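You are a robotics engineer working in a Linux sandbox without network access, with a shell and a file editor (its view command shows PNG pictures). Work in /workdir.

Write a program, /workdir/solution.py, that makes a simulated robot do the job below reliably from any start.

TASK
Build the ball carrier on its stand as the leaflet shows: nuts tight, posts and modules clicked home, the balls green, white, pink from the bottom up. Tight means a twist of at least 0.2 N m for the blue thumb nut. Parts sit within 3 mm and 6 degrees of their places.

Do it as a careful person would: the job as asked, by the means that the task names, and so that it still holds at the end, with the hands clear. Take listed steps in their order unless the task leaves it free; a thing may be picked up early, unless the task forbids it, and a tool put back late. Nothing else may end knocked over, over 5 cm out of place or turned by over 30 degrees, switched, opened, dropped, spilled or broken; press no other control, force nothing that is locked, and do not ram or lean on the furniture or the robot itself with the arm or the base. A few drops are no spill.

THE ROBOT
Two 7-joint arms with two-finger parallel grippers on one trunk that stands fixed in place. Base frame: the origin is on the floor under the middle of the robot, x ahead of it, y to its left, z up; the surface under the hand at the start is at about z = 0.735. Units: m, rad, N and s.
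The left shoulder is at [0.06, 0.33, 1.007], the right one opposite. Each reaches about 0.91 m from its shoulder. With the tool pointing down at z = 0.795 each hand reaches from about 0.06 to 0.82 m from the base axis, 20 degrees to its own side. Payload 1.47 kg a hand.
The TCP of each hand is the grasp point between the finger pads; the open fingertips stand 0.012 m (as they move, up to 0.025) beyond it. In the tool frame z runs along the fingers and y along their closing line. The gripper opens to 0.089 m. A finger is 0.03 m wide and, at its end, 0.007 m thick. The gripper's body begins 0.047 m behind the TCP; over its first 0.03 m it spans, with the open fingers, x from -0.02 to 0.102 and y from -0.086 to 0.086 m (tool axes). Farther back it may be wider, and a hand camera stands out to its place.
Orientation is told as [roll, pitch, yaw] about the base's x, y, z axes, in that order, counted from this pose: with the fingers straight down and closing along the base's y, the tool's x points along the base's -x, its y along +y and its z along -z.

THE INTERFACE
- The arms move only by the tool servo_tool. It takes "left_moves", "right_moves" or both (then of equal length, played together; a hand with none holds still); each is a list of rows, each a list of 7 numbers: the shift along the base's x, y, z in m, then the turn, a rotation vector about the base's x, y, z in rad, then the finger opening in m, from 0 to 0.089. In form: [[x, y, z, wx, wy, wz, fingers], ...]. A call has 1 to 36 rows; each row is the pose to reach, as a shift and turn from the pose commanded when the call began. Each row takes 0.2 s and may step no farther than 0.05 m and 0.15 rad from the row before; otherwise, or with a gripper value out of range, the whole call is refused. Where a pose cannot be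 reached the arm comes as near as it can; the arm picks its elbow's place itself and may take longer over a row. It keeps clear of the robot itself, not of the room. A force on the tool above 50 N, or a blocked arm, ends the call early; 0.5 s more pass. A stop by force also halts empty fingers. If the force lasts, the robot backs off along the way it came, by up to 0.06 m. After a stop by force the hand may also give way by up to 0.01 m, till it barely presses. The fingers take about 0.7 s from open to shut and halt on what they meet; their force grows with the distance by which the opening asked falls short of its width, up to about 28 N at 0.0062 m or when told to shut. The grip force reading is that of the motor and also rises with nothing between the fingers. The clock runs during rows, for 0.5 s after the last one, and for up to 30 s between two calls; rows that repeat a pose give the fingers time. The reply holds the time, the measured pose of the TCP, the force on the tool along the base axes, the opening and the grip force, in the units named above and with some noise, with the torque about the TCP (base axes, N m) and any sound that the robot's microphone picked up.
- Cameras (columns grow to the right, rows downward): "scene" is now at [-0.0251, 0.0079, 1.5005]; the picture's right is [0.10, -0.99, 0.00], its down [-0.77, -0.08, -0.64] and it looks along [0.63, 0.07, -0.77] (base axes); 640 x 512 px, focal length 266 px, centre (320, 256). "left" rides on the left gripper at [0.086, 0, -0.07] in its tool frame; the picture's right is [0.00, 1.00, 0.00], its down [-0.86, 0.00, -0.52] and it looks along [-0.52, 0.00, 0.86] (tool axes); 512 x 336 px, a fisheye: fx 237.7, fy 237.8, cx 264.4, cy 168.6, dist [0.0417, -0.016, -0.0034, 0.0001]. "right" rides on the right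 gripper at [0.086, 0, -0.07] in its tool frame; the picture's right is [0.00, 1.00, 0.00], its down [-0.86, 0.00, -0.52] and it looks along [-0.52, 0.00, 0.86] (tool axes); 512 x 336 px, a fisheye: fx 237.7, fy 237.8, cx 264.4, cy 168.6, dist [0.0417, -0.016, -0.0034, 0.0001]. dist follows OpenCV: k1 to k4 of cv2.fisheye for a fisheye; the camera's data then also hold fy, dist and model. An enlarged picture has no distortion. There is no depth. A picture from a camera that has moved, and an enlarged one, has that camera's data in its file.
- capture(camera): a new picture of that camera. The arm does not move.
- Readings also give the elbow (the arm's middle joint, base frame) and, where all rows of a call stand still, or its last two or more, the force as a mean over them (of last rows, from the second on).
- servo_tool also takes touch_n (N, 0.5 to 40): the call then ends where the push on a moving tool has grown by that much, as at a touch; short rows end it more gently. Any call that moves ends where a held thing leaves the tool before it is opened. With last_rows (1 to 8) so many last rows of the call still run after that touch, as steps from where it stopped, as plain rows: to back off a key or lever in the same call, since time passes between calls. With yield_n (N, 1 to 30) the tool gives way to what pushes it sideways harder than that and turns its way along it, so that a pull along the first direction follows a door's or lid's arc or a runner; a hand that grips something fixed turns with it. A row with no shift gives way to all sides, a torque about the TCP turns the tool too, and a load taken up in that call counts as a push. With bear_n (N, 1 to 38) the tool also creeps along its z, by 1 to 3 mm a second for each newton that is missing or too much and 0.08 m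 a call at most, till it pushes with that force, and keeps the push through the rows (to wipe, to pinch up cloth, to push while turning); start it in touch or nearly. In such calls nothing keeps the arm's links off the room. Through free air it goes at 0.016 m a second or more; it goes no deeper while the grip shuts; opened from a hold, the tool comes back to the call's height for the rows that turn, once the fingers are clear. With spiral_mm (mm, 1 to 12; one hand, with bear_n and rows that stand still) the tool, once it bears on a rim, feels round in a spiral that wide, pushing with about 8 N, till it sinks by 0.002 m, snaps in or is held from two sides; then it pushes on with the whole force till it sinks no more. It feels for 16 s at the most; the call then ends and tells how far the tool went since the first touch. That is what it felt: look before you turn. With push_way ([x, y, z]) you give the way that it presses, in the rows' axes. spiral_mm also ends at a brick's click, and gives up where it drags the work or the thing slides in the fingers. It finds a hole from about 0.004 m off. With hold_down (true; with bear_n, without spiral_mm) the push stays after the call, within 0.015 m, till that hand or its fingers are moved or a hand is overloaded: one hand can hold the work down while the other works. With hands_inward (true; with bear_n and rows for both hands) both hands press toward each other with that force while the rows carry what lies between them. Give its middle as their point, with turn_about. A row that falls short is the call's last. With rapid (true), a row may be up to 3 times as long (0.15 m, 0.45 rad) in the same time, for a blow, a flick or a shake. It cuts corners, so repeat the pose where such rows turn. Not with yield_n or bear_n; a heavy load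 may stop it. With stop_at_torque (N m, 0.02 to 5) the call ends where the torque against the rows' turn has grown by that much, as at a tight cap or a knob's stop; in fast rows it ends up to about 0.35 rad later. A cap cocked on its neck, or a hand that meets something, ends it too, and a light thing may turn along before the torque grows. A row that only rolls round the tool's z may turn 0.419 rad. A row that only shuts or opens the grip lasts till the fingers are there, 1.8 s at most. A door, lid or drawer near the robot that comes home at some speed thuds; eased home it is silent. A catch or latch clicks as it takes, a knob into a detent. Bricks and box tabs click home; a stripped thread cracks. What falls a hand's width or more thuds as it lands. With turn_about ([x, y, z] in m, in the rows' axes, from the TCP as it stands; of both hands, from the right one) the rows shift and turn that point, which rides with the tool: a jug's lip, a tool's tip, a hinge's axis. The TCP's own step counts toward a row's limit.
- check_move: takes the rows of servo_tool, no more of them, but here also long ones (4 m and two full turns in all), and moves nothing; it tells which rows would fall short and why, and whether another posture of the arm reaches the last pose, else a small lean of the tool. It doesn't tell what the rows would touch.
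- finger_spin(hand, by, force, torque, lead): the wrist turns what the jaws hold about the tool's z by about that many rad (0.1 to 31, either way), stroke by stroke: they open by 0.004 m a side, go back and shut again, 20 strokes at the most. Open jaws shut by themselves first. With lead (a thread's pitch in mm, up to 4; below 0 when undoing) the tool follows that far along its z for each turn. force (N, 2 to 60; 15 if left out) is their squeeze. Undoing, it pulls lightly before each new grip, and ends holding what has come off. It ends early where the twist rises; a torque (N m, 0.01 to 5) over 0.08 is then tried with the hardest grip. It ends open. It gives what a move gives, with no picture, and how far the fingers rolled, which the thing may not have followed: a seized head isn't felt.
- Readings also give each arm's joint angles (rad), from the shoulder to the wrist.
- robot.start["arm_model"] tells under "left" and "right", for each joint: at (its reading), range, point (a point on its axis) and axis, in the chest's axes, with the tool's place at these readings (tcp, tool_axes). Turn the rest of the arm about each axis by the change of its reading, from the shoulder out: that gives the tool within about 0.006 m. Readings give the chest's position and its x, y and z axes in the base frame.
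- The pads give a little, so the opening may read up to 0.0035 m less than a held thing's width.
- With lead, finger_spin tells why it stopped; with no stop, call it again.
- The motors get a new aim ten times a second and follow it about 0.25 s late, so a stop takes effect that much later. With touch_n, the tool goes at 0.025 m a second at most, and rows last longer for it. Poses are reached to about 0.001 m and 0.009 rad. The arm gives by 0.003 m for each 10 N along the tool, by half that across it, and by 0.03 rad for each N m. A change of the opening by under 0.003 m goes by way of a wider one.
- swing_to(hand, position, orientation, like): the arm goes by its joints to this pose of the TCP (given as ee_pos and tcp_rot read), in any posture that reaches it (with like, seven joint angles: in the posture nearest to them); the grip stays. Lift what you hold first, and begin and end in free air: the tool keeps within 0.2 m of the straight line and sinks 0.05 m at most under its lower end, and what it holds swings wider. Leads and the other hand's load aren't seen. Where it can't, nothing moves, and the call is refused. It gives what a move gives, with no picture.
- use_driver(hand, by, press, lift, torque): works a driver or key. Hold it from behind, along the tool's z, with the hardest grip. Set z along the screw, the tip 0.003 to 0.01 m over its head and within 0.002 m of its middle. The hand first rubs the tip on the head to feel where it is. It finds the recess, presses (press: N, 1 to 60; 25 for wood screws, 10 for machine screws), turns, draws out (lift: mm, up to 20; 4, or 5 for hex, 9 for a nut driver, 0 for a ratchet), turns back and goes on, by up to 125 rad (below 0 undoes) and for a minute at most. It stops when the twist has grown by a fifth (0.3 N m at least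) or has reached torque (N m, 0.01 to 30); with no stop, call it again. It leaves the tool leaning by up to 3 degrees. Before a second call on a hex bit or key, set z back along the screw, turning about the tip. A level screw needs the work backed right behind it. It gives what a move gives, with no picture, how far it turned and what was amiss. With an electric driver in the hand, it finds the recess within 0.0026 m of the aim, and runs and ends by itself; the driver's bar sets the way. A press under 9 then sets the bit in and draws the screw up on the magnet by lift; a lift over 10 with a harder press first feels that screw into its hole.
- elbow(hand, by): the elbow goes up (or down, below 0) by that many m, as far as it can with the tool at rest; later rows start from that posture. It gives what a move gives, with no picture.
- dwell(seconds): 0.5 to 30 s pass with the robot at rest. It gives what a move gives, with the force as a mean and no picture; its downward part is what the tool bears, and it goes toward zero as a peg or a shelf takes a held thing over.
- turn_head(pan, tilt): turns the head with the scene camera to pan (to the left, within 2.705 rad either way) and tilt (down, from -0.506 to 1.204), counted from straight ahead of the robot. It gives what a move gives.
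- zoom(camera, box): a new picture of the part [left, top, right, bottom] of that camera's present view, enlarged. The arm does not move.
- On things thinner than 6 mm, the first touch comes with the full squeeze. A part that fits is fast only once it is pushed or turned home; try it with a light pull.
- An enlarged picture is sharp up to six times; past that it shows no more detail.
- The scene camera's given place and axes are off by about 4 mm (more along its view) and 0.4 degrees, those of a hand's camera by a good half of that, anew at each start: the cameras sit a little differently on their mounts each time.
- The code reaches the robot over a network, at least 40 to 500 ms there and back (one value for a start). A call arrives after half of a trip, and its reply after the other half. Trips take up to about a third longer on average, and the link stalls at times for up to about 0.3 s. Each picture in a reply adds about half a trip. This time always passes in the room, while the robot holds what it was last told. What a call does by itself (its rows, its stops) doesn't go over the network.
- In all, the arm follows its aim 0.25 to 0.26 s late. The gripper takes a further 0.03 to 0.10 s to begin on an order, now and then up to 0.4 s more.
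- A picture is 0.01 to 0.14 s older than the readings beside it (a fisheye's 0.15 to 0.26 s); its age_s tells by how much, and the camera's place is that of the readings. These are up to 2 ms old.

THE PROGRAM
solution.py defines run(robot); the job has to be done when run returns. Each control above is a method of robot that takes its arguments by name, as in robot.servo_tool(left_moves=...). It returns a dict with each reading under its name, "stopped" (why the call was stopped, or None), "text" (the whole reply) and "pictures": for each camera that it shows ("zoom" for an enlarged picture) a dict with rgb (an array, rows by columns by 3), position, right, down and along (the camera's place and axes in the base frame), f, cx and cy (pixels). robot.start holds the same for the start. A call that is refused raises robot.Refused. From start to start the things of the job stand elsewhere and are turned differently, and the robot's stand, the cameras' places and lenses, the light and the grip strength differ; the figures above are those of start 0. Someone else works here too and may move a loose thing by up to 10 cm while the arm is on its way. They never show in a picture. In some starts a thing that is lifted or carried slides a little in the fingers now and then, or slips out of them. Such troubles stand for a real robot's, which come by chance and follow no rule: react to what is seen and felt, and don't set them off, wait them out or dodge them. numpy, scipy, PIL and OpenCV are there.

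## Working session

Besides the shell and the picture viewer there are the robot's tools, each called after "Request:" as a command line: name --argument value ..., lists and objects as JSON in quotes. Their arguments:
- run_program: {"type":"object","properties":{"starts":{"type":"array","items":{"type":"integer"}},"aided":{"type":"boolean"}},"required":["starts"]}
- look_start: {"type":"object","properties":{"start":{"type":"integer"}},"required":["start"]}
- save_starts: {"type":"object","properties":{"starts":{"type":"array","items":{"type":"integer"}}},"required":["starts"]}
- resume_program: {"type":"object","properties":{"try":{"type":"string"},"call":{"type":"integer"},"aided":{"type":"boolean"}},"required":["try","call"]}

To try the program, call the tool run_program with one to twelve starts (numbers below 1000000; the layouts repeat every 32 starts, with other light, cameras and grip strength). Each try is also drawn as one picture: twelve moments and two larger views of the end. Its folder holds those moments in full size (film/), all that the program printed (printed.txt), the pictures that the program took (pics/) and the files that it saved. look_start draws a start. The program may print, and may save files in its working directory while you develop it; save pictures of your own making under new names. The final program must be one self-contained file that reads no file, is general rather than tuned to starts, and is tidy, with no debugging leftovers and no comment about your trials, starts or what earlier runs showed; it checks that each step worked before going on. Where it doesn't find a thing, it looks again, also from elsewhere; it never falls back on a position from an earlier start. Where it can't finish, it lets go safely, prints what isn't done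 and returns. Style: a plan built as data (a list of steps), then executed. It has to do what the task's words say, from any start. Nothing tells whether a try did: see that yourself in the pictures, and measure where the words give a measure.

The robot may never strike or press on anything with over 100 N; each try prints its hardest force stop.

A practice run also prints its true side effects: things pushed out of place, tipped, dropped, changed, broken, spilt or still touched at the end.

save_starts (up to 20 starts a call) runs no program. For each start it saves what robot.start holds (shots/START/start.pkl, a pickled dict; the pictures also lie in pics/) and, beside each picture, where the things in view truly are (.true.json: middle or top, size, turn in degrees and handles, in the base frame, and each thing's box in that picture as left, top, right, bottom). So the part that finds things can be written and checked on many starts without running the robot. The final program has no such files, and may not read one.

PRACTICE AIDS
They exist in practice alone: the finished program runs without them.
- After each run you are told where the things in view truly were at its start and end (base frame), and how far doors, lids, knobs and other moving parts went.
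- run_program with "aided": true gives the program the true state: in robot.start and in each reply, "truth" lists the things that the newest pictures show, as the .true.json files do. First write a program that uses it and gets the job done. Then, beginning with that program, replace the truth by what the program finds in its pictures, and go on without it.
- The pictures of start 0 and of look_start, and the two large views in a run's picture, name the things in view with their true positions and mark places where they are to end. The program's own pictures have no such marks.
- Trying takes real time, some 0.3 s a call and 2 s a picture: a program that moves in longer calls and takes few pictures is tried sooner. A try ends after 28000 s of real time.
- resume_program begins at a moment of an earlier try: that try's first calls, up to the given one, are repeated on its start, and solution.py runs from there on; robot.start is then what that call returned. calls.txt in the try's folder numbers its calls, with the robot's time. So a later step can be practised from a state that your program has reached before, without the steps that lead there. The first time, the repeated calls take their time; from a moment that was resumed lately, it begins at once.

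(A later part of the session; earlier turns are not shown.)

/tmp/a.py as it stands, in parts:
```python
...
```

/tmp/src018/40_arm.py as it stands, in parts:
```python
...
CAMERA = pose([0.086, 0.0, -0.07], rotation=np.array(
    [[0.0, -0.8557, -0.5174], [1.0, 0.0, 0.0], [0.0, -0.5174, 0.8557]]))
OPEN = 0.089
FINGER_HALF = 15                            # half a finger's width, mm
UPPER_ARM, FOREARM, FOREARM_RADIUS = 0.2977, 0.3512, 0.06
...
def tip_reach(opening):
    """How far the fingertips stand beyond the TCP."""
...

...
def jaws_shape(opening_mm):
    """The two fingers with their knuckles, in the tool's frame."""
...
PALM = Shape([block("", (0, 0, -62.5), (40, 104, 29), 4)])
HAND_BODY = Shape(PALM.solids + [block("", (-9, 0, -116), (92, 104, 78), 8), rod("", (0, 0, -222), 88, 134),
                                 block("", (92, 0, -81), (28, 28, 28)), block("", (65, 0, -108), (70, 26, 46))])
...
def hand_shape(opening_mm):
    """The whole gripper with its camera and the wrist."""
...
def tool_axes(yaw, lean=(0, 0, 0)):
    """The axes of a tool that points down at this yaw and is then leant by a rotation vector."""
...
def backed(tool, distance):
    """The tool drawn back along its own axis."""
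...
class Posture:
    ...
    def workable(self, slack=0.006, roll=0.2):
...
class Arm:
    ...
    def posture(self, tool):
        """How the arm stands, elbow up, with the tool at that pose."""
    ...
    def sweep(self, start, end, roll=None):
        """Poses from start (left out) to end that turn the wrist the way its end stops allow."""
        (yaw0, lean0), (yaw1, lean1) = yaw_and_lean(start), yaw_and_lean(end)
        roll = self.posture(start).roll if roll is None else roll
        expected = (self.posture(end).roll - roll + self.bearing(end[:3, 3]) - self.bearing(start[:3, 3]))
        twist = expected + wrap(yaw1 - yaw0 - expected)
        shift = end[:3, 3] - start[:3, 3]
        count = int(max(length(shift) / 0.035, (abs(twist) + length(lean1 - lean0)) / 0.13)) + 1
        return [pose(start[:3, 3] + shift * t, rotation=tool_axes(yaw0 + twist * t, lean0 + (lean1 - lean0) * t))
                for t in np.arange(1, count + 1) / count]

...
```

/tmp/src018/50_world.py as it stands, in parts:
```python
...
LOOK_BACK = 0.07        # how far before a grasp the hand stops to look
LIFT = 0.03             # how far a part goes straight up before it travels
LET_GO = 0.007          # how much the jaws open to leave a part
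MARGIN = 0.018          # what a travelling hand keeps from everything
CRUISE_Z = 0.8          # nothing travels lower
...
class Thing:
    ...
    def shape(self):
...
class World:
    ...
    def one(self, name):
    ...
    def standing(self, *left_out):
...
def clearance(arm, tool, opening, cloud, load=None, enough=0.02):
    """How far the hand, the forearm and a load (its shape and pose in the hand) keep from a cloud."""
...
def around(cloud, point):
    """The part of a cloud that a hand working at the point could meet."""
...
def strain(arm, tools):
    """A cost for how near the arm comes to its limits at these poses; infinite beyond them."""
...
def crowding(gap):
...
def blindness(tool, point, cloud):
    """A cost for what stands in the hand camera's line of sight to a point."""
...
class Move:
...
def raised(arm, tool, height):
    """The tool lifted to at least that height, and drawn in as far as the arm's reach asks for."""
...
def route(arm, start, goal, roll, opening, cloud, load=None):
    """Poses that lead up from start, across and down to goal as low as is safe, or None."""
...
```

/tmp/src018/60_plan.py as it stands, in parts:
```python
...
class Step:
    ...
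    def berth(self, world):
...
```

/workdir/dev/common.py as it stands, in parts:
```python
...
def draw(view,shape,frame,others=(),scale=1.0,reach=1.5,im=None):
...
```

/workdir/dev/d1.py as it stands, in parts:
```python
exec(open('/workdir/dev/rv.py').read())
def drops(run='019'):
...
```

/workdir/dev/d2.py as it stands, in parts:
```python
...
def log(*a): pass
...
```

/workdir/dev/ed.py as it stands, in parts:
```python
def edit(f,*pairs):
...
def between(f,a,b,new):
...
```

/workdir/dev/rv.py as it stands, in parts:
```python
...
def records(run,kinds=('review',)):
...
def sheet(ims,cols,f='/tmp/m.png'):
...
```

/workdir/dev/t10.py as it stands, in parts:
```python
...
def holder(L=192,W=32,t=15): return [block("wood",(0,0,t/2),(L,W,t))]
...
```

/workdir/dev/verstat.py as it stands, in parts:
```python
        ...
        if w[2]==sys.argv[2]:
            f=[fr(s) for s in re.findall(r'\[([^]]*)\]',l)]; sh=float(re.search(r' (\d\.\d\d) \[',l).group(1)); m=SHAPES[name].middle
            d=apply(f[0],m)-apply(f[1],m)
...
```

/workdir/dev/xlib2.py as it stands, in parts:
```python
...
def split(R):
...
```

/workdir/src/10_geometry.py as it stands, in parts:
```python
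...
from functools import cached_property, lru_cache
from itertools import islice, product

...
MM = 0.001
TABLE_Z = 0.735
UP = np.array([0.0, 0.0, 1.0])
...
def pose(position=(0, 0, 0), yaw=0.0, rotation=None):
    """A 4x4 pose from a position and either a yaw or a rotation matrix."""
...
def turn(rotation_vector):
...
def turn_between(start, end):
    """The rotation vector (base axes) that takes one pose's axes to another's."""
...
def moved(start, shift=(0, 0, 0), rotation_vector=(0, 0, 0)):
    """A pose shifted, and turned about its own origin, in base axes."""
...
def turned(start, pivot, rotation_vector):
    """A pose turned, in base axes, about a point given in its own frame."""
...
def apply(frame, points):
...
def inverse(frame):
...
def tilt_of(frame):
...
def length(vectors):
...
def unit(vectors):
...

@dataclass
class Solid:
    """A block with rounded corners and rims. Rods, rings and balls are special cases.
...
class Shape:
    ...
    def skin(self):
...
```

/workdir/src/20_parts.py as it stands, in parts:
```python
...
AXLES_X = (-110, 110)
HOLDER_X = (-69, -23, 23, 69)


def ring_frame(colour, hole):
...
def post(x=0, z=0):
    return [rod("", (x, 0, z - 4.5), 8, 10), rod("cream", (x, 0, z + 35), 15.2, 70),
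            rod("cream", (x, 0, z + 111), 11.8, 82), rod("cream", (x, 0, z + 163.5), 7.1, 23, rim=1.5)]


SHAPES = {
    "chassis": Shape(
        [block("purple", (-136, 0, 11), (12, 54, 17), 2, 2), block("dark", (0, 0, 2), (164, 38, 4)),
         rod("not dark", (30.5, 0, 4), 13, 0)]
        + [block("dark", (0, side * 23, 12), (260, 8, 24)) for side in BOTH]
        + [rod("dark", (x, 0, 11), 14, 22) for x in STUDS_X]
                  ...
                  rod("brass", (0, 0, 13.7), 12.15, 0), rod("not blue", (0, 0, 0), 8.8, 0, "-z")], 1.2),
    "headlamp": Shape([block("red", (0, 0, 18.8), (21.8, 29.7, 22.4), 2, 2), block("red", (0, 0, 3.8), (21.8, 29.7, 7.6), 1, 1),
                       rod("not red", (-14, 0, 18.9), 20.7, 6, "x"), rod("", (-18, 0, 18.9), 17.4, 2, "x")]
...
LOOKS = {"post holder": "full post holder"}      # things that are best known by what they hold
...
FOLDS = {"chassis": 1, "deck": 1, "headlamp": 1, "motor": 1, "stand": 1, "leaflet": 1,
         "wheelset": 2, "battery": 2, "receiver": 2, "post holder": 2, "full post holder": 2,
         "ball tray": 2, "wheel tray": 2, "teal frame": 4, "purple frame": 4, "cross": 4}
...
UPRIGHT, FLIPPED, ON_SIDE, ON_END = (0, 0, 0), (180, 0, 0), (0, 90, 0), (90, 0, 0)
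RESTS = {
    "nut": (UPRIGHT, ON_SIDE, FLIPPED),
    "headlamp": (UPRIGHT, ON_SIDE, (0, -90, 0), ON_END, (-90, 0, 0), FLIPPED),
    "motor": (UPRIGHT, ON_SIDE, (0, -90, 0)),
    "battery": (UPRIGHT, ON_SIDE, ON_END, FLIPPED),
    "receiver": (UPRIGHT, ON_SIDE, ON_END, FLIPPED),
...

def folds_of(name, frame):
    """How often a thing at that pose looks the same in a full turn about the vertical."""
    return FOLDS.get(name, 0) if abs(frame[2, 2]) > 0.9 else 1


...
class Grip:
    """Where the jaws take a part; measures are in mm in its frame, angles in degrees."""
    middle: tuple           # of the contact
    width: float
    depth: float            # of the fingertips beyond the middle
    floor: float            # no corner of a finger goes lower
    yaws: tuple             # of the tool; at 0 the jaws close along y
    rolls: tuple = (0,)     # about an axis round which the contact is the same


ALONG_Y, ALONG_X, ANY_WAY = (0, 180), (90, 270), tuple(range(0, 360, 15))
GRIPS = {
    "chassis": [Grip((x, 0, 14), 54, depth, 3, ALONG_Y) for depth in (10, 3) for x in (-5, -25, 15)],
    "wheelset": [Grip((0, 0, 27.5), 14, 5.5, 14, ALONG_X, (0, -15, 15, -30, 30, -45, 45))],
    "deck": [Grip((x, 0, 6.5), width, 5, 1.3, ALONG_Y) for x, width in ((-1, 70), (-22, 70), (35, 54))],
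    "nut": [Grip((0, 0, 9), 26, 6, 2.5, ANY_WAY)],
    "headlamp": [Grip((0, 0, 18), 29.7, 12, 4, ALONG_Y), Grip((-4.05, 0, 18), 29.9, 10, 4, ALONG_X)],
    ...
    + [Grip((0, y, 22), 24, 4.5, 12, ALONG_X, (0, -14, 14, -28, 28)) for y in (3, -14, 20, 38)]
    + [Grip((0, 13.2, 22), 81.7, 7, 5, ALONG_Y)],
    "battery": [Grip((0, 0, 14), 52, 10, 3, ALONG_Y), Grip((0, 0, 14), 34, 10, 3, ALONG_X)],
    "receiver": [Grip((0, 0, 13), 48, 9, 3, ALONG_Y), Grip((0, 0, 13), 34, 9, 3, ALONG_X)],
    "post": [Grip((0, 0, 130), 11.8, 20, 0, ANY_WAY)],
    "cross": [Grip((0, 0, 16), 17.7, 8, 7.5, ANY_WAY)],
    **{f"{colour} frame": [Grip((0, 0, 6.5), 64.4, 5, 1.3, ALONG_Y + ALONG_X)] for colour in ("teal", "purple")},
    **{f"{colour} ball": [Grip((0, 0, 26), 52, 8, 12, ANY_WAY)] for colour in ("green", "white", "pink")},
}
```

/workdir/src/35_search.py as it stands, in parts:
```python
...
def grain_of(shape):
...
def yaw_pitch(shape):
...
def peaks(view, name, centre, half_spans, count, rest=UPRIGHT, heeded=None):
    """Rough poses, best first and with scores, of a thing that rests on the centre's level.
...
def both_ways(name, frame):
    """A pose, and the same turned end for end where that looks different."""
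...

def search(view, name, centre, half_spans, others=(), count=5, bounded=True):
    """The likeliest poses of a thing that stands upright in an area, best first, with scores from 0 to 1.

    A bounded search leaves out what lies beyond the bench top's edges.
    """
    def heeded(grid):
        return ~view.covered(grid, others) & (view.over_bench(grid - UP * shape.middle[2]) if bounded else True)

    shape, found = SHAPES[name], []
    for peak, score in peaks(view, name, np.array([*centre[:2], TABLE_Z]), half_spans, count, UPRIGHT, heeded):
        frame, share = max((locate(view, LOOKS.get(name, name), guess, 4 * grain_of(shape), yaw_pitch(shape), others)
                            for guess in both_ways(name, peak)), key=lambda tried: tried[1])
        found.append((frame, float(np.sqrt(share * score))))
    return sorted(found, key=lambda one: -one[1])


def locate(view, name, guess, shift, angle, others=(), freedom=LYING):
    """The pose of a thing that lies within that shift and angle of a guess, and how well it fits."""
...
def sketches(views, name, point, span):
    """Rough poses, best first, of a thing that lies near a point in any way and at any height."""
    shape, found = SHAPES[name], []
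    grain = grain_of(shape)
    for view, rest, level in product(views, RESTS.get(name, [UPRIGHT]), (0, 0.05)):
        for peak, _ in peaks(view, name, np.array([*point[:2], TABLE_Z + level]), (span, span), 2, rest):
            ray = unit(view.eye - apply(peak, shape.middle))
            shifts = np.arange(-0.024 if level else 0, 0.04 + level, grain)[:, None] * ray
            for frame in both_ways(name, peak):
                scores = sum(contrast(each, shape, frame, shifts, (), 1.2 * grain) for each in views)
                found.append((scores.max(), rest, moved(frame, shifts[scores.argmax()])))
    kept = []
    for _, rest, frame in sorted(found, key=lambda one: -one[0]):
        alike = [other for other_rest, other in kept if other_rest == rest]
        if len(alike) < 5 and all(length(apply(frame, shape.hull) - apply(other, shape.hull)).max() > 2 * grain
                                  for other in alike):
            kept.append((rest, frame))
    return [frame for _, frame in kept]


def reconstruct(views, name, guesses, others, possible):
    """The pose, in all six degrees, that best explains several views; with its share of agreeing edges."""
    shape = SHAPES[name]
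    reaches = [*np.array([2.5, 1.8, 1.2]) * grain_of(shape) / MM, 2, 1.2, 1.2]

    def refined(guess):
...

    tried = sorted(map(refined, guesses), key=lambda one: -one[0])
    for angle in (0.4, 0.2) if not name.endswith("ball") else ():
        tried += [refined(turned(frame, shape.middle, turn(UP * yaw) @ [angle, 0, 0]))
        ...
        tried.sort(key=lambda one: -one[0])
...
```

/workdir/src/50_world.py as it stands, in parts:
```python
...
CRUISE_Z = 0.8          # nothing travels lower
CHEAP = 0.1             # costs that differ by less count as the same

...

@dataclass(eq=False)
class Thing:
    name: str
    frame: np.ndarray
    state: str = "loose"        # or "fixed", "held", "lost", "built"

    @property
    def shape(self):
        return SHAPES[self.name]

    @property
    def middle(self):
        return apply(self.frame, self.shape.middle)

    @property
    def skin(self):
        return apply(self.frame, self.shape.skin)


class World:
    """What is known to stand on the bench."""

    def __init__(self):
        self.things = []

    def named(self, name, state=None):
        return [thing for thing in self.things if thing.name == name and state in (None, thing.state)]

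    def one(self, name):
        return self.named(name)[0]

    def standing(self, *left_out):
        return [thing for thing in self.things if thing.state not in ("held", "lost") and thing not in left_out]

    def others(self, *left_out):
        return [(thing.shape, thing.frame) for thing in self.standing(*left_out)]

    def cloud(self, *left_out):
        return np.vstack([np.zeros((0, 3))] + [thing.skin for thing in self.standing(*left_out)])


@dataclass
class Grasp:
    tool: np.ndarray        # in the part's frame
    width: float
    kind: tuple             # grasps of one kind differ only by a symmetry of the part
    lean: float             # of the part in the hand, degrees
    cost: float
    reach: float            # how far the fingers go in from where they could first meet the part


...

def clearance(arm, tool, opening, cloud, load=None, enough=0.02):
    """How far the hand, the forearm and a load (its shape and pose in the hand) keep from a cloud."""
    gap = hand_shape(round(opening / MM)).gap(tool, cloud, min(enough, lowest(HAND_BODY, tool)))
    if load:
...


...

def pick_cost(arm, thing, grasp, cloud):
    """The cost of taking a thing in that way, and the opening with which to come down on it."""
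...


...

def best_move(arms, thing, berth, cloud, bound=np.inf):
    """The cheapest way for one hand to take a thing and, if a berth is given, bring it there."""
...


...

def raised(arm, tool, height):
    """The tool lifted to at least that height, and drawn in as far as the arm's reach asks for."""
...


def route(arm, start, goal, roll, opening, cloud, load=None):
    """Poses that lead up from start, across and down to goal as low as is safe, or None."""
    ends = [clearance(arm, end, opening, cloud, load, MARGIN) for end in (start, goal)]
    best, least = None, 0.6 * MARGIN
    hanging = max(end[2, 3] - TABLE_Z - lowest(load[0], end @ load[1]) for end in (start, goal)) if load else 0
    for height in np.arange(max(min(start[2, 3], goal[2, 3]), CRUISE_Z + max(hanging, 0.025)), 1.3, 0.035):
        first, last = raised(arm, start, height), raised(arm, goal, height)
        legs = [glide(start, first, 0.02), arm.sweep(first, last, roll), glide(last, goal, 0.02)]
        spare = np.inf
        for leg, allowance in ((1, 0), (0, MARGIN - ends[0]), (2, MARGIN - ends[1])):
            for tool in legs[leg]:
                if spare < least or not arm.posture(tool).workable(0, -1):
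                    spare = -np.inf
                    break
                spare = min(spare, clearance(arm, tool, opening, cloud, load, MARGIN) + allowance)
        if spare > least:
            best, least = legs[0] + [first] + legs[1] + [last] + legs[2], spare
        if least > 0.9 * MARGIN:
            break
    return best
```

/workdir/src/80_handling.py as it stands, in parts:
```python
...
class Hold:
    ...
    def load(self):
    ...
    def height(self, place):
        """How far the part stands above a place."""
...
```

View /tmp/m.png

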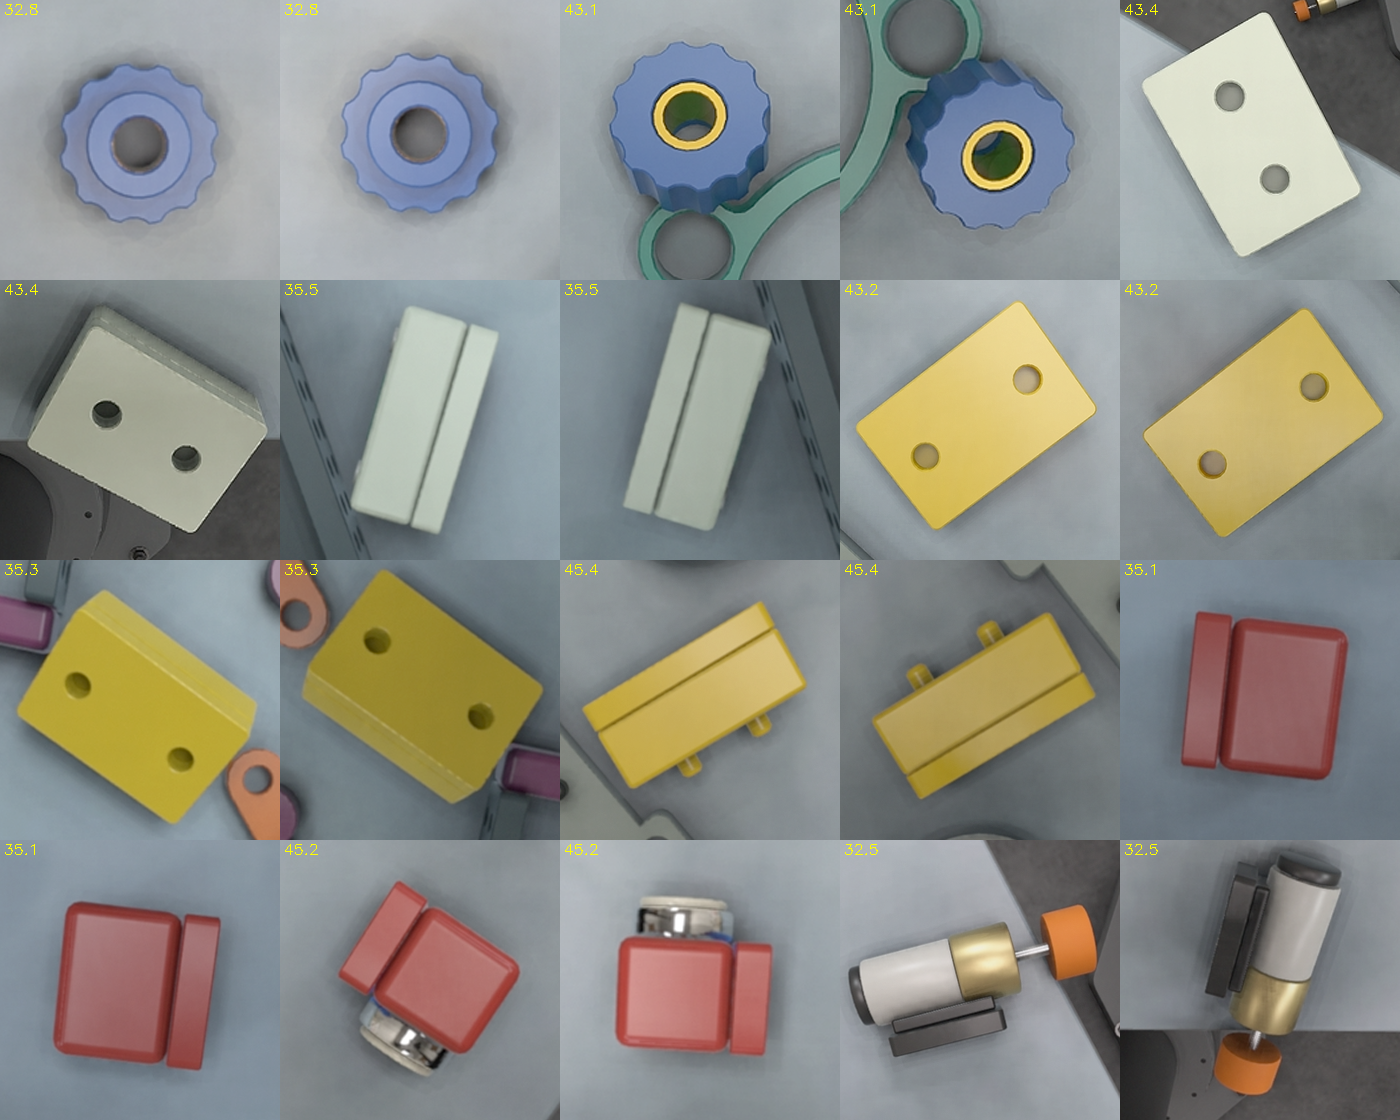

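```bash
cd /workdir && python - <<'E'
s=open('dev/d1.py').read().split("if __name__")[0]+"import time\ndef log(*a): pass\n"
open('dev/dl.py','w').write(s)
t=open('/tmp/a.py').read().split('\n',1)[1]
open('/tmp/a.py','w').write("exec(open('/workdir/dev/dl.py').read())\n"+t)
E
python /tmp/a.py 2>&1 | cut -c1-200
```

```text
b {'d1': 15.66, 'd2': 12.18, 'd3': 7.43, 'h2': 150.39, 'h3': 173.72, 'dp': 8.15, 'hp': 8.45} inl 0.92 rms 0.187 [(array([ 493.57, -268.6 ,  745.83]), np.float64(59.7)), (array([ 302.18, -202.84,  743.
[10.83 14.79]
[ 8.77 29.62]
[ 9.47 11.66]
[ 9.8  11.27]
[ 8.76 26.38]
[12.17 10.67]
[ 8.18 11.93]
```

```bash
cd /workdir && sed -i 's/(x, 0, z + 35), 15.2, 70)/(x, 0, z + 35), 15.6, 70)/; s/(x, 0, z + 111), 11.8, 82)/(x, 0, z + 111), 12.1, 82)/; s/7.1, 23, rim=1.5/7.4, 23, rim=1.5/' src/20_parts.py && cat > /tmp/a.py <<'E'
exec(open('/workdir/dev/rv.py').read())
ims=[];want={'headlamp':3,'motor':2,'battery':1}
for k in (0,2,3,4,5,6,7,11,15,18,33):
    prev=None;seen=set()
    for r in records('018_start%d'%k,('sight','review')):
        if r['kind']=='review': prev=r; continue
        sh=float(re.search(r' (\d\.\d\d) \[',r['line']).group(1))
        if want.get(r['name'],0) and sh<0.47 and r['name'] not in seen:
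            want[r['name']]-=1; seen.add(r['name']); r['view'].jaws.append((PALM,r['tool']))
            oth=[(SHAPES[r['name']],prev['frames'][1])]
            im=draw(r['view'],SHAPES['deck'],r['frames'][0],oth,0.85); cv2.putText(im,'%d %s %.2f'%(k,r['name'],sh),(3,14),0,0.5,(0,255,255),1); ims.append(im)
sheet(ims,3)
E
python /tmp/a.py 2>&1 | cut -c1-200
```

```text
(no output)
```

View /tmp/m.png

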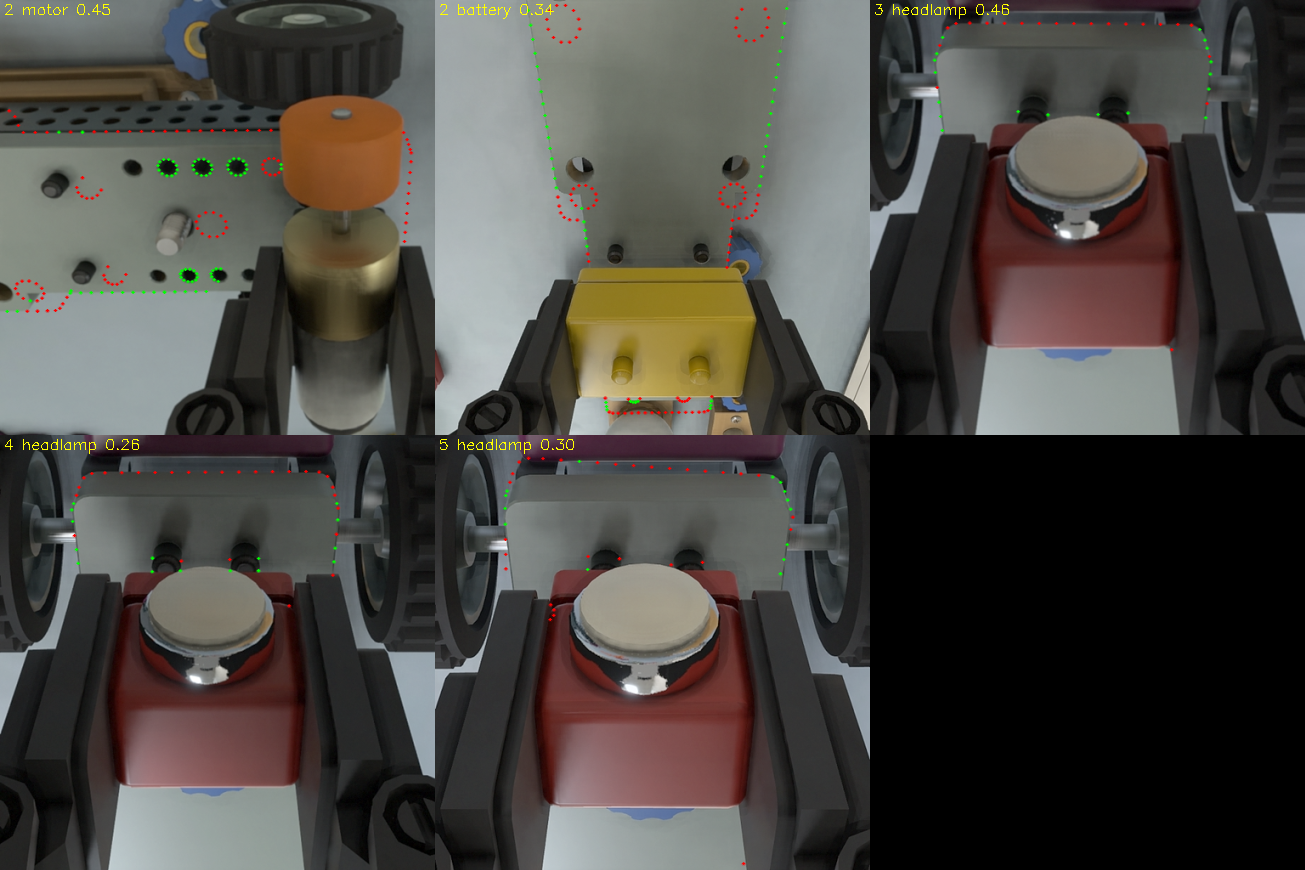

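```bash
cd /workdir && cat > /tmp/e.py <<'E'
exec(open('/workdir/dev/ed.py').read())
edit('10_geometry.py',("from itertools import islice, product","from heapq import heappop, heappush\nfrom itertools import islice, product"))
edit('20_parts.py',
("""    rolls: tuple = (0,)     # about an axis round which the contact is the same
""","""    rolls: tuple = (0,)     # about an axis round which the contact is the same
    play: float = 9         # how far the jaws may be off the middle, sideways
"""),
("""    "nut": [Grip((0, 0, 9), 26, 6, 2.5, ANY_WAY)],""","""    "nut": [Grip((0, 0, 8.8), 26, 5.8, 2.5, ANY_WAY)],"""),
("""Grip((0, 13.2, 22), 81.7, 7, 5, ALONG_Y)]""","""Grip((0, 13.25, 22.2), 81.7, 7, 5, ALONG_Y)]"""),
("""[Grip((0, 0, 130), 11.8, 20, 0, ANY_WAY)],""","""[Grip((0, 0, z), width, 20, 0, ANY_WAY) for z, width in ((130, 12), (95, 12), (52, 15.6))],"""),
("""[Grip((0, 0, 6.5), 64.4, 5, 1.3, ALONG_Y + ALONG_X)] for colour in ("teal", "purple")},""","""[Grip((0, 0, 6.5), 64.4, 5, 1.3, ALONG_Y + ALONG_X, play=1)]
       for colour in ("teal", "purple")},"""),
("52, 8, 12, ANY_WAY)]","52, 8, 3, ANY_WAY)]"),
("""def folds_of(name, frame):""","""def straightened(name, frame):
    \"\"\"The plainest of the poses at which a thing looks as it does at this one.\"\"\"
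    middle = SHAPES[name].middle
    if name in BALLS:
        return pose(apply(frame, middle) - middle)
    if name == "wheelset":
        return turned(frame, middle, frame[:3, 1] * np.arctan2(frame[2, 0], frame[2, 2]))
    if name not in FOLDS:
        return turned(frame, middle, frame[:3, 2] * np.arctan2(frame[2, 1], frame[2, 0]))
    return frame


def folds_of(name, frame):"""),
("""HOLDER_X = (-69, -23, 23, 69)
""","""HOLDER_X = (-69, -23, 23, 69)
BALLS = ("green ball", "white ball", "pink ball")
"""),
("""    **{f"{colour} ball": [Grip((0, 0, 26), 52, 8, 3, ANY_WAY)] for colour in ("green", "white", "pink")},""",
"""    **{name: [Grip((0, 0, 26), 52, 8, 3, ANY_WAY)] for name in BALLS},"""))
edit('35_search.py',
("""def search(view, name, centre, half_spans, others=(), count=5, bounded=True):
    \"\"\"The likeliest poses of a thing that stands upright in an area, best first, with scores from 0 to 1.
""","""def search(view, name, centre, half_spans, others=(), count=5, bounded=True, rests=(UPRIGHT,)):
    \"\"\"The likeliest poses of a thing on an area of the bench, best first, with scores from 0 to 1.
"""),
("""    shape, found = SHAPES[name], []
    for peak, score in peaks(view, name, np.array([*centre[:2], TABLE_Z]), half_spans, count, UPRIGHT, heeded):
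        frame, share = max((locate(view, LOOKS.get(name, name), guess, 4 * grain_of(shape), yaw_pitch(shape), others)
                            for guess in both_ways(name, peak)), key=lambda tried: tried[1])
        found.append((frame, float(np.sqrt(share * score))))
""","""    shape, found = SHAPES[name], []
    for rest in rests:
        for peak, score in peaks(view, name, np.array([*centre[:2], TABLE_Z]), half_spans, count, rest, heeded):
            frame, share = max((locate(view, LOOKS.get(name, name), guess, 4 * grain_of(shape), yaw_pitch(shape), others)
                                for guess in both_ways(name, peak)), key=lambda tried: tried[1])
            found.append((frame, float(np.sqrt(share * score))))
"""),
("""near a point in any way and at any height.""","""near a point in any way."""),
("""    grain = grain_of(shape)
    for view, rest, level in product(views, RESTS.get(name, [UPRIGHT]), (0, 0.05)):
        for peak, _ in peaks(view, name, np.array([*point[:2], TABLE_Z + level]), (span, span), 2, rest):
            ray = unit(view.eye - apply(peak, shape.middle))
            shifts = np.arange(-0.024 if level else 0, 0.04 + level, grain)[:, None] * ray
""","""    grain, floor = grain_of(shape), max(point[2] - 0.04, TABLE_Z)
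    for view, rest, level in product(views, RESTS.get(name, [UPRIGHT]), (floor, floor + 0.04)):
        for peak, _ in peaks(view, name, np.array([*point[:2], level]), (span, span), 2, rest):
            ray = view.eye - apply(peak, shape.middle)
            shifts = np.arange(max(-0.03, TABLE_Z - level), 0.03, 0.7 * grain)[:, None] * ray / ray[2]
"""),
("""if not name.endswith("ball") else ():""","""if name not in BALLS else ():"""))
edit('40_arm.py',("(abs(twist) + length(lean1 - lean0)) / 0.13)) + 1","(abs(twist) + length(lean1 - lean0)) / 0.13)) + 1"),("length(shift) / 0.035,","length(shift) / PACE,"),
("FINGER_HALF = 15 ","PACE = 0.025                                # between the stations of a hand's way\nFINGER_HALF = 15 "))
edit('50_world.py',
("""    state: str = "loose"        # or "fixed", "held", "lost", "built"
""","""    state: str = "loose"        # or "fixed", "held", "lost", "built"
    examined: bool = False      # it was lost, and has been measured from several sides
"""),
("""        return apply(self.frame, self.shape.skin)
""","""        return apply(self.frame, self.shape.skin)

    @property
    def astray(self):
        \"\"\"Whether it has fallen over, or onto something.\"\"\"
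        return self.examined and (tilt_of(self.frame) > 0.01 or lowest(self.shape, self.frame) > 2 * MM)
"""),
("""[thing.skin for thing in self.standing(*left_out)])
""","""[thing.skin for thing in self.standing(*left_out)])

    def vacant(self, name, frame, itself=None):
        \"\"\"Whether a thing of that name could be at that pose without being, or being in, another.\"\"\"
        body, middle = apply(frame, SHAPES[name].skin[::5]), apply(frame, SHAPES[name].middle)
        return all(other.shape.gap(other.frame, body, MM) > -6 * MM
                   and (other.name != name or length(other.middle - middle) > 0.015) for other in self.standing(itself))

    def sockets(self):
        \"\"\"The poses of posts in their holder.\"\"\"
        return [self.one("post holder").frame @ pose([x * MM, 0, 0.015]) for x in HOLDER_X]
"""))
between('50_world.py','@dataclass\nclass Grasp','def clearance','''@dataclass(eq=False)
class Grasp:
    tool: np.ndarray        # in the part's frame
    width: float
    kind: tuple             # grasps of one kind differ only by a symmetry of the part
    cost: float             # for a poor hold


def holds(name, grip, yaw, roll):
    """Ways to close on a grip: lean, the tool's axes, how far aside and how deep in mm, and a cost.

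    A part that may fall over can also be taken from all round, and with the corner of a pad.
    """
    level = tool_axes(np.radians(yaw)) @ turn(np.radians([roll, 0, 0]))
    for lean in (0, -10, 10, -20, 20, -30, 30, -42, 42, -52, 52):
        axes = level @ turn(np.radians([0, lean, 0]))
        slope, steep = abs(axes[2, 0]), -axes[2, 2]
        too_low = grip.floor - (grip.middle[2] - grip.depth * steep - FINGER_HALF * slope)
        aside = np.clip(too_low / slope, 0, grip.play) if lean else 0
        depth = grip.depth - max(0, too_low - aside * slope) / steep
        if depth > 0:
            yield lean, axes, round(aside * np.sign(axes[2, 0]), 2), round(depth, 2), 0
    for lean in range(-170, 190, 10) if name in RESTS and not roll else ():
        axes = level @ turn(np.radians([0, lean, 0]))
        for depth, side in product((9, 6, 3), (0, -1, 1)):
            yield lean, axes, side * (FINGER_HALF - depth), depth, 3 + (9 - depth) ** 2 / 9 + 0.5 * abs(side)


@lru_cache(maxsize=None)
def grasps_of(name):
    """All the ways to take a part."""
    result = []
    for rank, grip in enumerate(GRIPS[name]):
        tip = tip_reach(grip.width * MM) / MM
        for yaw, roll in product(grip.yaws, grip.rolls):
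            family = (rank, yaw % (360 // FOLDS[name]) if name in FOLDS else 0, roll * (name != "wheelset"))
            for lean, axes, aside, depth, cost in holds(name, grip, yaw, roll):
                result.append(Grasp(pose((grip.middle + axes @ [aside, 0, depth - tip]) * MM, rotation=axes),
                                    grip.width * MM, () if name in BALLS else (*family, lean, aside, depth),
                                    RANK_COST.get(name, 0.4) * rank + cost))
    return result


def slant_cost(tools):
    """A cost for how far tools are from pointing down."""
    lean, roll = np.moveaxis(np.degrees(np.arcsin(np.clip(tools[..., 2, :2], -1, 1))), -1, 0)
    return np.where(tools[..., 2, 2] < -0.45, (lean / 16) ** 2 + (roll / 22) ** 2, np.inf)


def lowest(shape, frame):
    """How high above the bench a shape begins."""
    return (shape.skin @ frame[2, :3]).min() + frame[2, 3] - TABLE_Z


''')
edit('50_world.py',("min(enough, lowest(HAND_BODY, tool))","min(enough, apply(tool, HAND_BODY.hull)[:, 2].min() - TABLE_Z)"),
("CHEAP = 0.1 ","""RANK_COST = {"post": 2.5}       # of each later grip of a part, where that is more than usual
CHEAP = 0.1 """))
between('50_world.py','def pick_cost','@dataclass\nclass Berth','''def jaws_fit(grasp, tool, cloud):
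    """Whether the closed fingers stay off the bench and off all other things."""
    jaws = jaws_shape(round(grasp.width / MM) + 1)
    return apply(tool, jaws.hull)[:, 2].min() > TABLE_Z + 0.5 * MM and jaws.gap(tool, cloud, MM) > 0.3 * MM


def headroom_cost(arm, tool, opening, cloud):
    """A cost for what keeps a hand from coming straight down to a pose."""
    rises = [rise for rise in (0.04, 0.09, 0.14, 0.19) if tool[2, 3] + rise < cloud[:, 2].max(initial=0) + 0.03]
    return 4 * any(clearance(arm, raised(arm, tool, tool[2, 3] + rise), opening, cloud, enough=6 * MM) < 5 * MM
                   for rise in rises)


def pick_cost(arm, thing, grasp, cloud):
    """The cost of taking a thing in that way, and the opening with which to come down on it."""
    tool = thing.frame @ grasp.tool
    looking, lifted = backed(tool, LOOK_BACK), moved(tool, UP * LIFT)
    cost = strain(arm, [tool, looking, lifted]) if jaws_fit(grasp, tool, cloud) else np.inf
    if cost == np.inf or hand_shape(round(grasp.width / MM) + 3).gap(tool, thing.skin, MM) < 0:
        return np.inf, None
    if any(thing.shape.gap(moved(thing.frame, UP * rise), cloud, MM) < -3 * MM * thing.examined for rise in (0.015, LIFT)):
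        return np.inf, None
    cost += blindness(looking, thing.middle if thing.examined else thing.frame[:3, 3], cloud)
    if thing.name == "post":
        cost += 4 * max(0, 1 - length(apply(inverse(thing.frame) @ looking, CAMERA[:3, 3])[:2]) / 0.045)
    best = np.inf, None
    for spare in (14 * MM, 8 * MM):
        opening = min(grasp.width + spare, OPEN)
        if clearance(arm, tool, opening, cloud, enough=2 * MM) > 1.2 * MM:
            gap = min(clearance(arm, at, opening, cloud, enough=6 * MM)
                      for at in (backed(tool, 5 * MM), backed(tool, 0.03), looking, lifted))
            if gap > 1.5 * MM:
                best = min(best, (cost + crowding(min(gap, (opening - grasp.width) / 2)), opening))
            if gap >= 6 * MM:
                break
    if best[1] is None:
        return best
    return best[0] + max(headroom_cost(arm, at, best[1], cloud) for at in (looking, lifted)), best[1]


def place_cost(arm, grasp, berth, cloud):
    """The cost of bringing a part, held in that way, down to a berth."""
    tool = berth.frame @ grasp.tool
    hover = moved(tool, UP * berth.hover)
    if berth.spun and length(backed(grasp.tool, 0.1)[:2, 3]) + length(grasp.tool[:2, 3]) > MM:
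        return np.inf
    cost = strain(arm, [tool, hover, backed(tool, LOOK_BACK)]) if jaws_fit(grasp, tool, cloud) else np.inf
    opening = min(grasp.width + LET_GO, OPEN)
    if cost == np.inf or clearance(arm, tool, opening, cloud, enough=MM) < 0.5 * MM:
        return np.inf
    poses = [moved(tool, UP * 5 * MM), hover, backed(tool, 0.025), backed(tool, LOOK_BACK)]
    poses += [moved(poses[0], rotation_vector=UP * yaw) for yaw in np.arange(1, 8 * berth.spun) * np.pi / 4]
    gap = min(clearance(arm, at, opening, cloud, enough=6 * MM) for at in poses)
    if gap < MM:
        return np.inf
    return (cost + crowding(gap) + 2.5 * blindness(hover, berth.frame[:3, 3], cloud)
            + headroom_cost(arm, hover, opening, cloud))


''')
between('50_world.py','def best_move','def raised','''class Picker:
    """The ways for these arms to take one thing out of a cloud, each worked out when first needed."""

    def __init__(self, arms, thing, cloud):
        self.arms, self.thing, self.cloud = arms, thing, cloud
        self.round_thing = around(cloud, thing.middle)
        self.grasps = grasps_of(thing.name)
        self.tools = np.array([grasp.tool for grasp in self.grasps])
        self.plain_costs = slant_cost(thing.frame @ self.tools) + [grasp.cost for grasp in self.grasps]
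        self.picks = {}

    def best(self, berth=None, bound=np.inf):
        """The cheapest move under a bound that takes the thing and, if a berth is given, brings it there."""
        best, twins, places = None, {}, {}
        for grasp, slant in zip(self.grasps, slant_cost(berth.frame @ self.tools)) if berth else ():
            if slant < bound:
                twins.setdefault(grasp.kind, []).append((slant, grasp))
        least = {kind: min(slant for slant, _ in each) for kind, each in twins.items()}
        floors = self.plain_costs + [least.get(grasp.kind, np.inf) if berth else 0 for grasp in self.grasps]
        for index, arm in product(np.argsort(floors, kind="stable"), self.arms):
            pick, plain = self.grasps[index], self.plain_costs[index]
            if floors[index] >= bound - CHEAP:
                break
            if plain + places.get((arm, pick.kind), [0])[0] >= bound - CHEAP:
                continue
            if (arm, pick) not in self.picks:
                self.picks[arm, pick] = pick_cost(arm, self.thing, pick, self.round_thing)
            cost, opening = self.picks[arm, pick]
            if floors[index] + cost < bound:
                if (arm, pick.kind) not in places:
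                    places[arm, pick.kind] = self.best_place(arm, twins[pick.kind], berth) if berth else (0, pick)
                total = plain + cost + places[arm, pick.kind][0]
                if total < bound:
                    place = places[arm, pick.kind][1] if berth else pick
                    best, bound = Move(arm, self.thing, pick, opening, place, total), total
        return best

    def best_place(self, arm, twins, berth):
        best, cloud = (np.inf, None), around(self.cloud, berth.frame[:3, 3])
        for slant, grasp in sorted(twins, key=lambda twin: twin[0]):
            if slant < best[0] - CHEAP:
                best = min(best, (slant + place_cost(arm, grasp, berth, cloud), grasp), key=lambda one: one[0])
        return best


''')
between('50_world.py','def route',None,'''def route(arm, start, goal, roll, opening, cloud, load=None):
    """Poses that lead from start to goal, clear of the cloud and no higher than need be; or None."""
    line = [start] + arm.sweep(start, goal, roll)
    ends = {0: start, len(line) - 1: goal}
    hanging = max(end[2, 3] - TABLE_Z - lowest(load[0], end @ load[1]) for end in (start, goal)) if load else 0
    floor = CRUISE_Z + max(hanging, 0.025)
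    heights = sorted({start[2, 3], goal[2, 3], *(floor + PACE * np.arange(-4, (1.3 - floor) / PACE))})
    first, last = ((place, heights.index(end[2, 3])) for place, end in ends.items())

    @lru_cache(maxsize=None)
    def station(place, level):
        tool = moved(line[place], UP * (heights[level] - line[place][2, 3]))
        if (place, level) not in (first, last):
            tool = raised(arm, tool, 0)
            too_low = heights[level] < min(floor, ends[place][2, 3] if place in ends else floor)
            if too_low or not arm.posture(tool).workable(0, -1):
                return tool, -np.inf
        return tool, clearance(arm, tool, opening, cloud, load, MARGIN)

    queue, visited = [(0, 0, [first])], set()
    while queue:
        _, cost, path = heappop(queue)
        place, level = path[-1]
        if path[-1] == last:
            return [station(*stop)[0] for stop in path[1:]]
        if path[-1] in visited:
            continue
        visited.add(path[-1])
        tool, gap = station(place, level)
        for ahead, rise in ((1, 0), (1, 1), (1, -1), (0, 1), (0, -1)):
            stop = place + ahead, level + rise
            if stop in visited or stop[0] == len(line) or not 0 <= stop[1] < len(heights):
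                continue
            next_tool, next_gap = station(*stop)
            stride = length(next_tool[:3, 3] - tool[:3, 3]) + 0.15 * length(turn_between(tool, next_tool))
            needed = min(0.6 * MARGIN, stride / 2 + MM)
            if not ahead and place in ends:
                needed = min(station(*(last if place else first))[1] - 2 * MM, 4 * MM)
            if min(gap, next_gap) >= needed:
                dread = 30 * (1 - next_gap / MARGIN) + (8 * max(0, heights[stop[1]] - floor) if load else 0)
                total = cost + stride * (1 + dread)
                heappush(queue, (total + length(goal[:3, 3] - next_tool[:3, 3]), total, path + [stop]))
    return None
''')
E
python /tmp/e.py && grep -n "best_move\|\.lean\|\.reach\b\|endswith(\"ball" src/*.py | cut -c1-150
```

```text
src/80_handling.py:76:        start, before = backed(tool, LOOK_BACK), backed(tool, min(LOOK_BACK, move.pick.reach + 8 * MM))
src/80_handling.py:102:        if hold.thing.name.endswith("ball"):
src/85_choosing.py:32:                best = best_move(self.arms, thing, berth, cloud, best.cost if best else bound) or best
src/85_choosing.py:46:            elif gap < 0.13 and not best_move(self.arms, thing, None, self.cloud_at(index, thing), EASY):
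src/85_choosing.py:47:                now = best_move(self.arms, thing, None, self.world.cloud(thing))
src/85_choosing.py:48:                if now and not best_move(self.arms, thing, None, self.cloud_at(index, thing), now.cost + 1):
src/85_choosing.py:93:        takers = [move for arm in self.arms if (move := best_move([arm], thing, None, now, min(bound, 25)))]
src/85_choosing.py:99:            onward = best_move(self.arms, replace(thing, frame=frame), berth, later, min(bound - least, 3 * AWKWARD))
src/85_choosing.py:100:            move = onward and best_move(arms, thing, Berth(frame), now, min(bound - onward.cost, least + AWKWARD))
src/90_build.py:40:        log("MOVE", move.thing.name, move.arm.side, move.pick.lean, move.cost, move.thing.frame, "to", spot)
```

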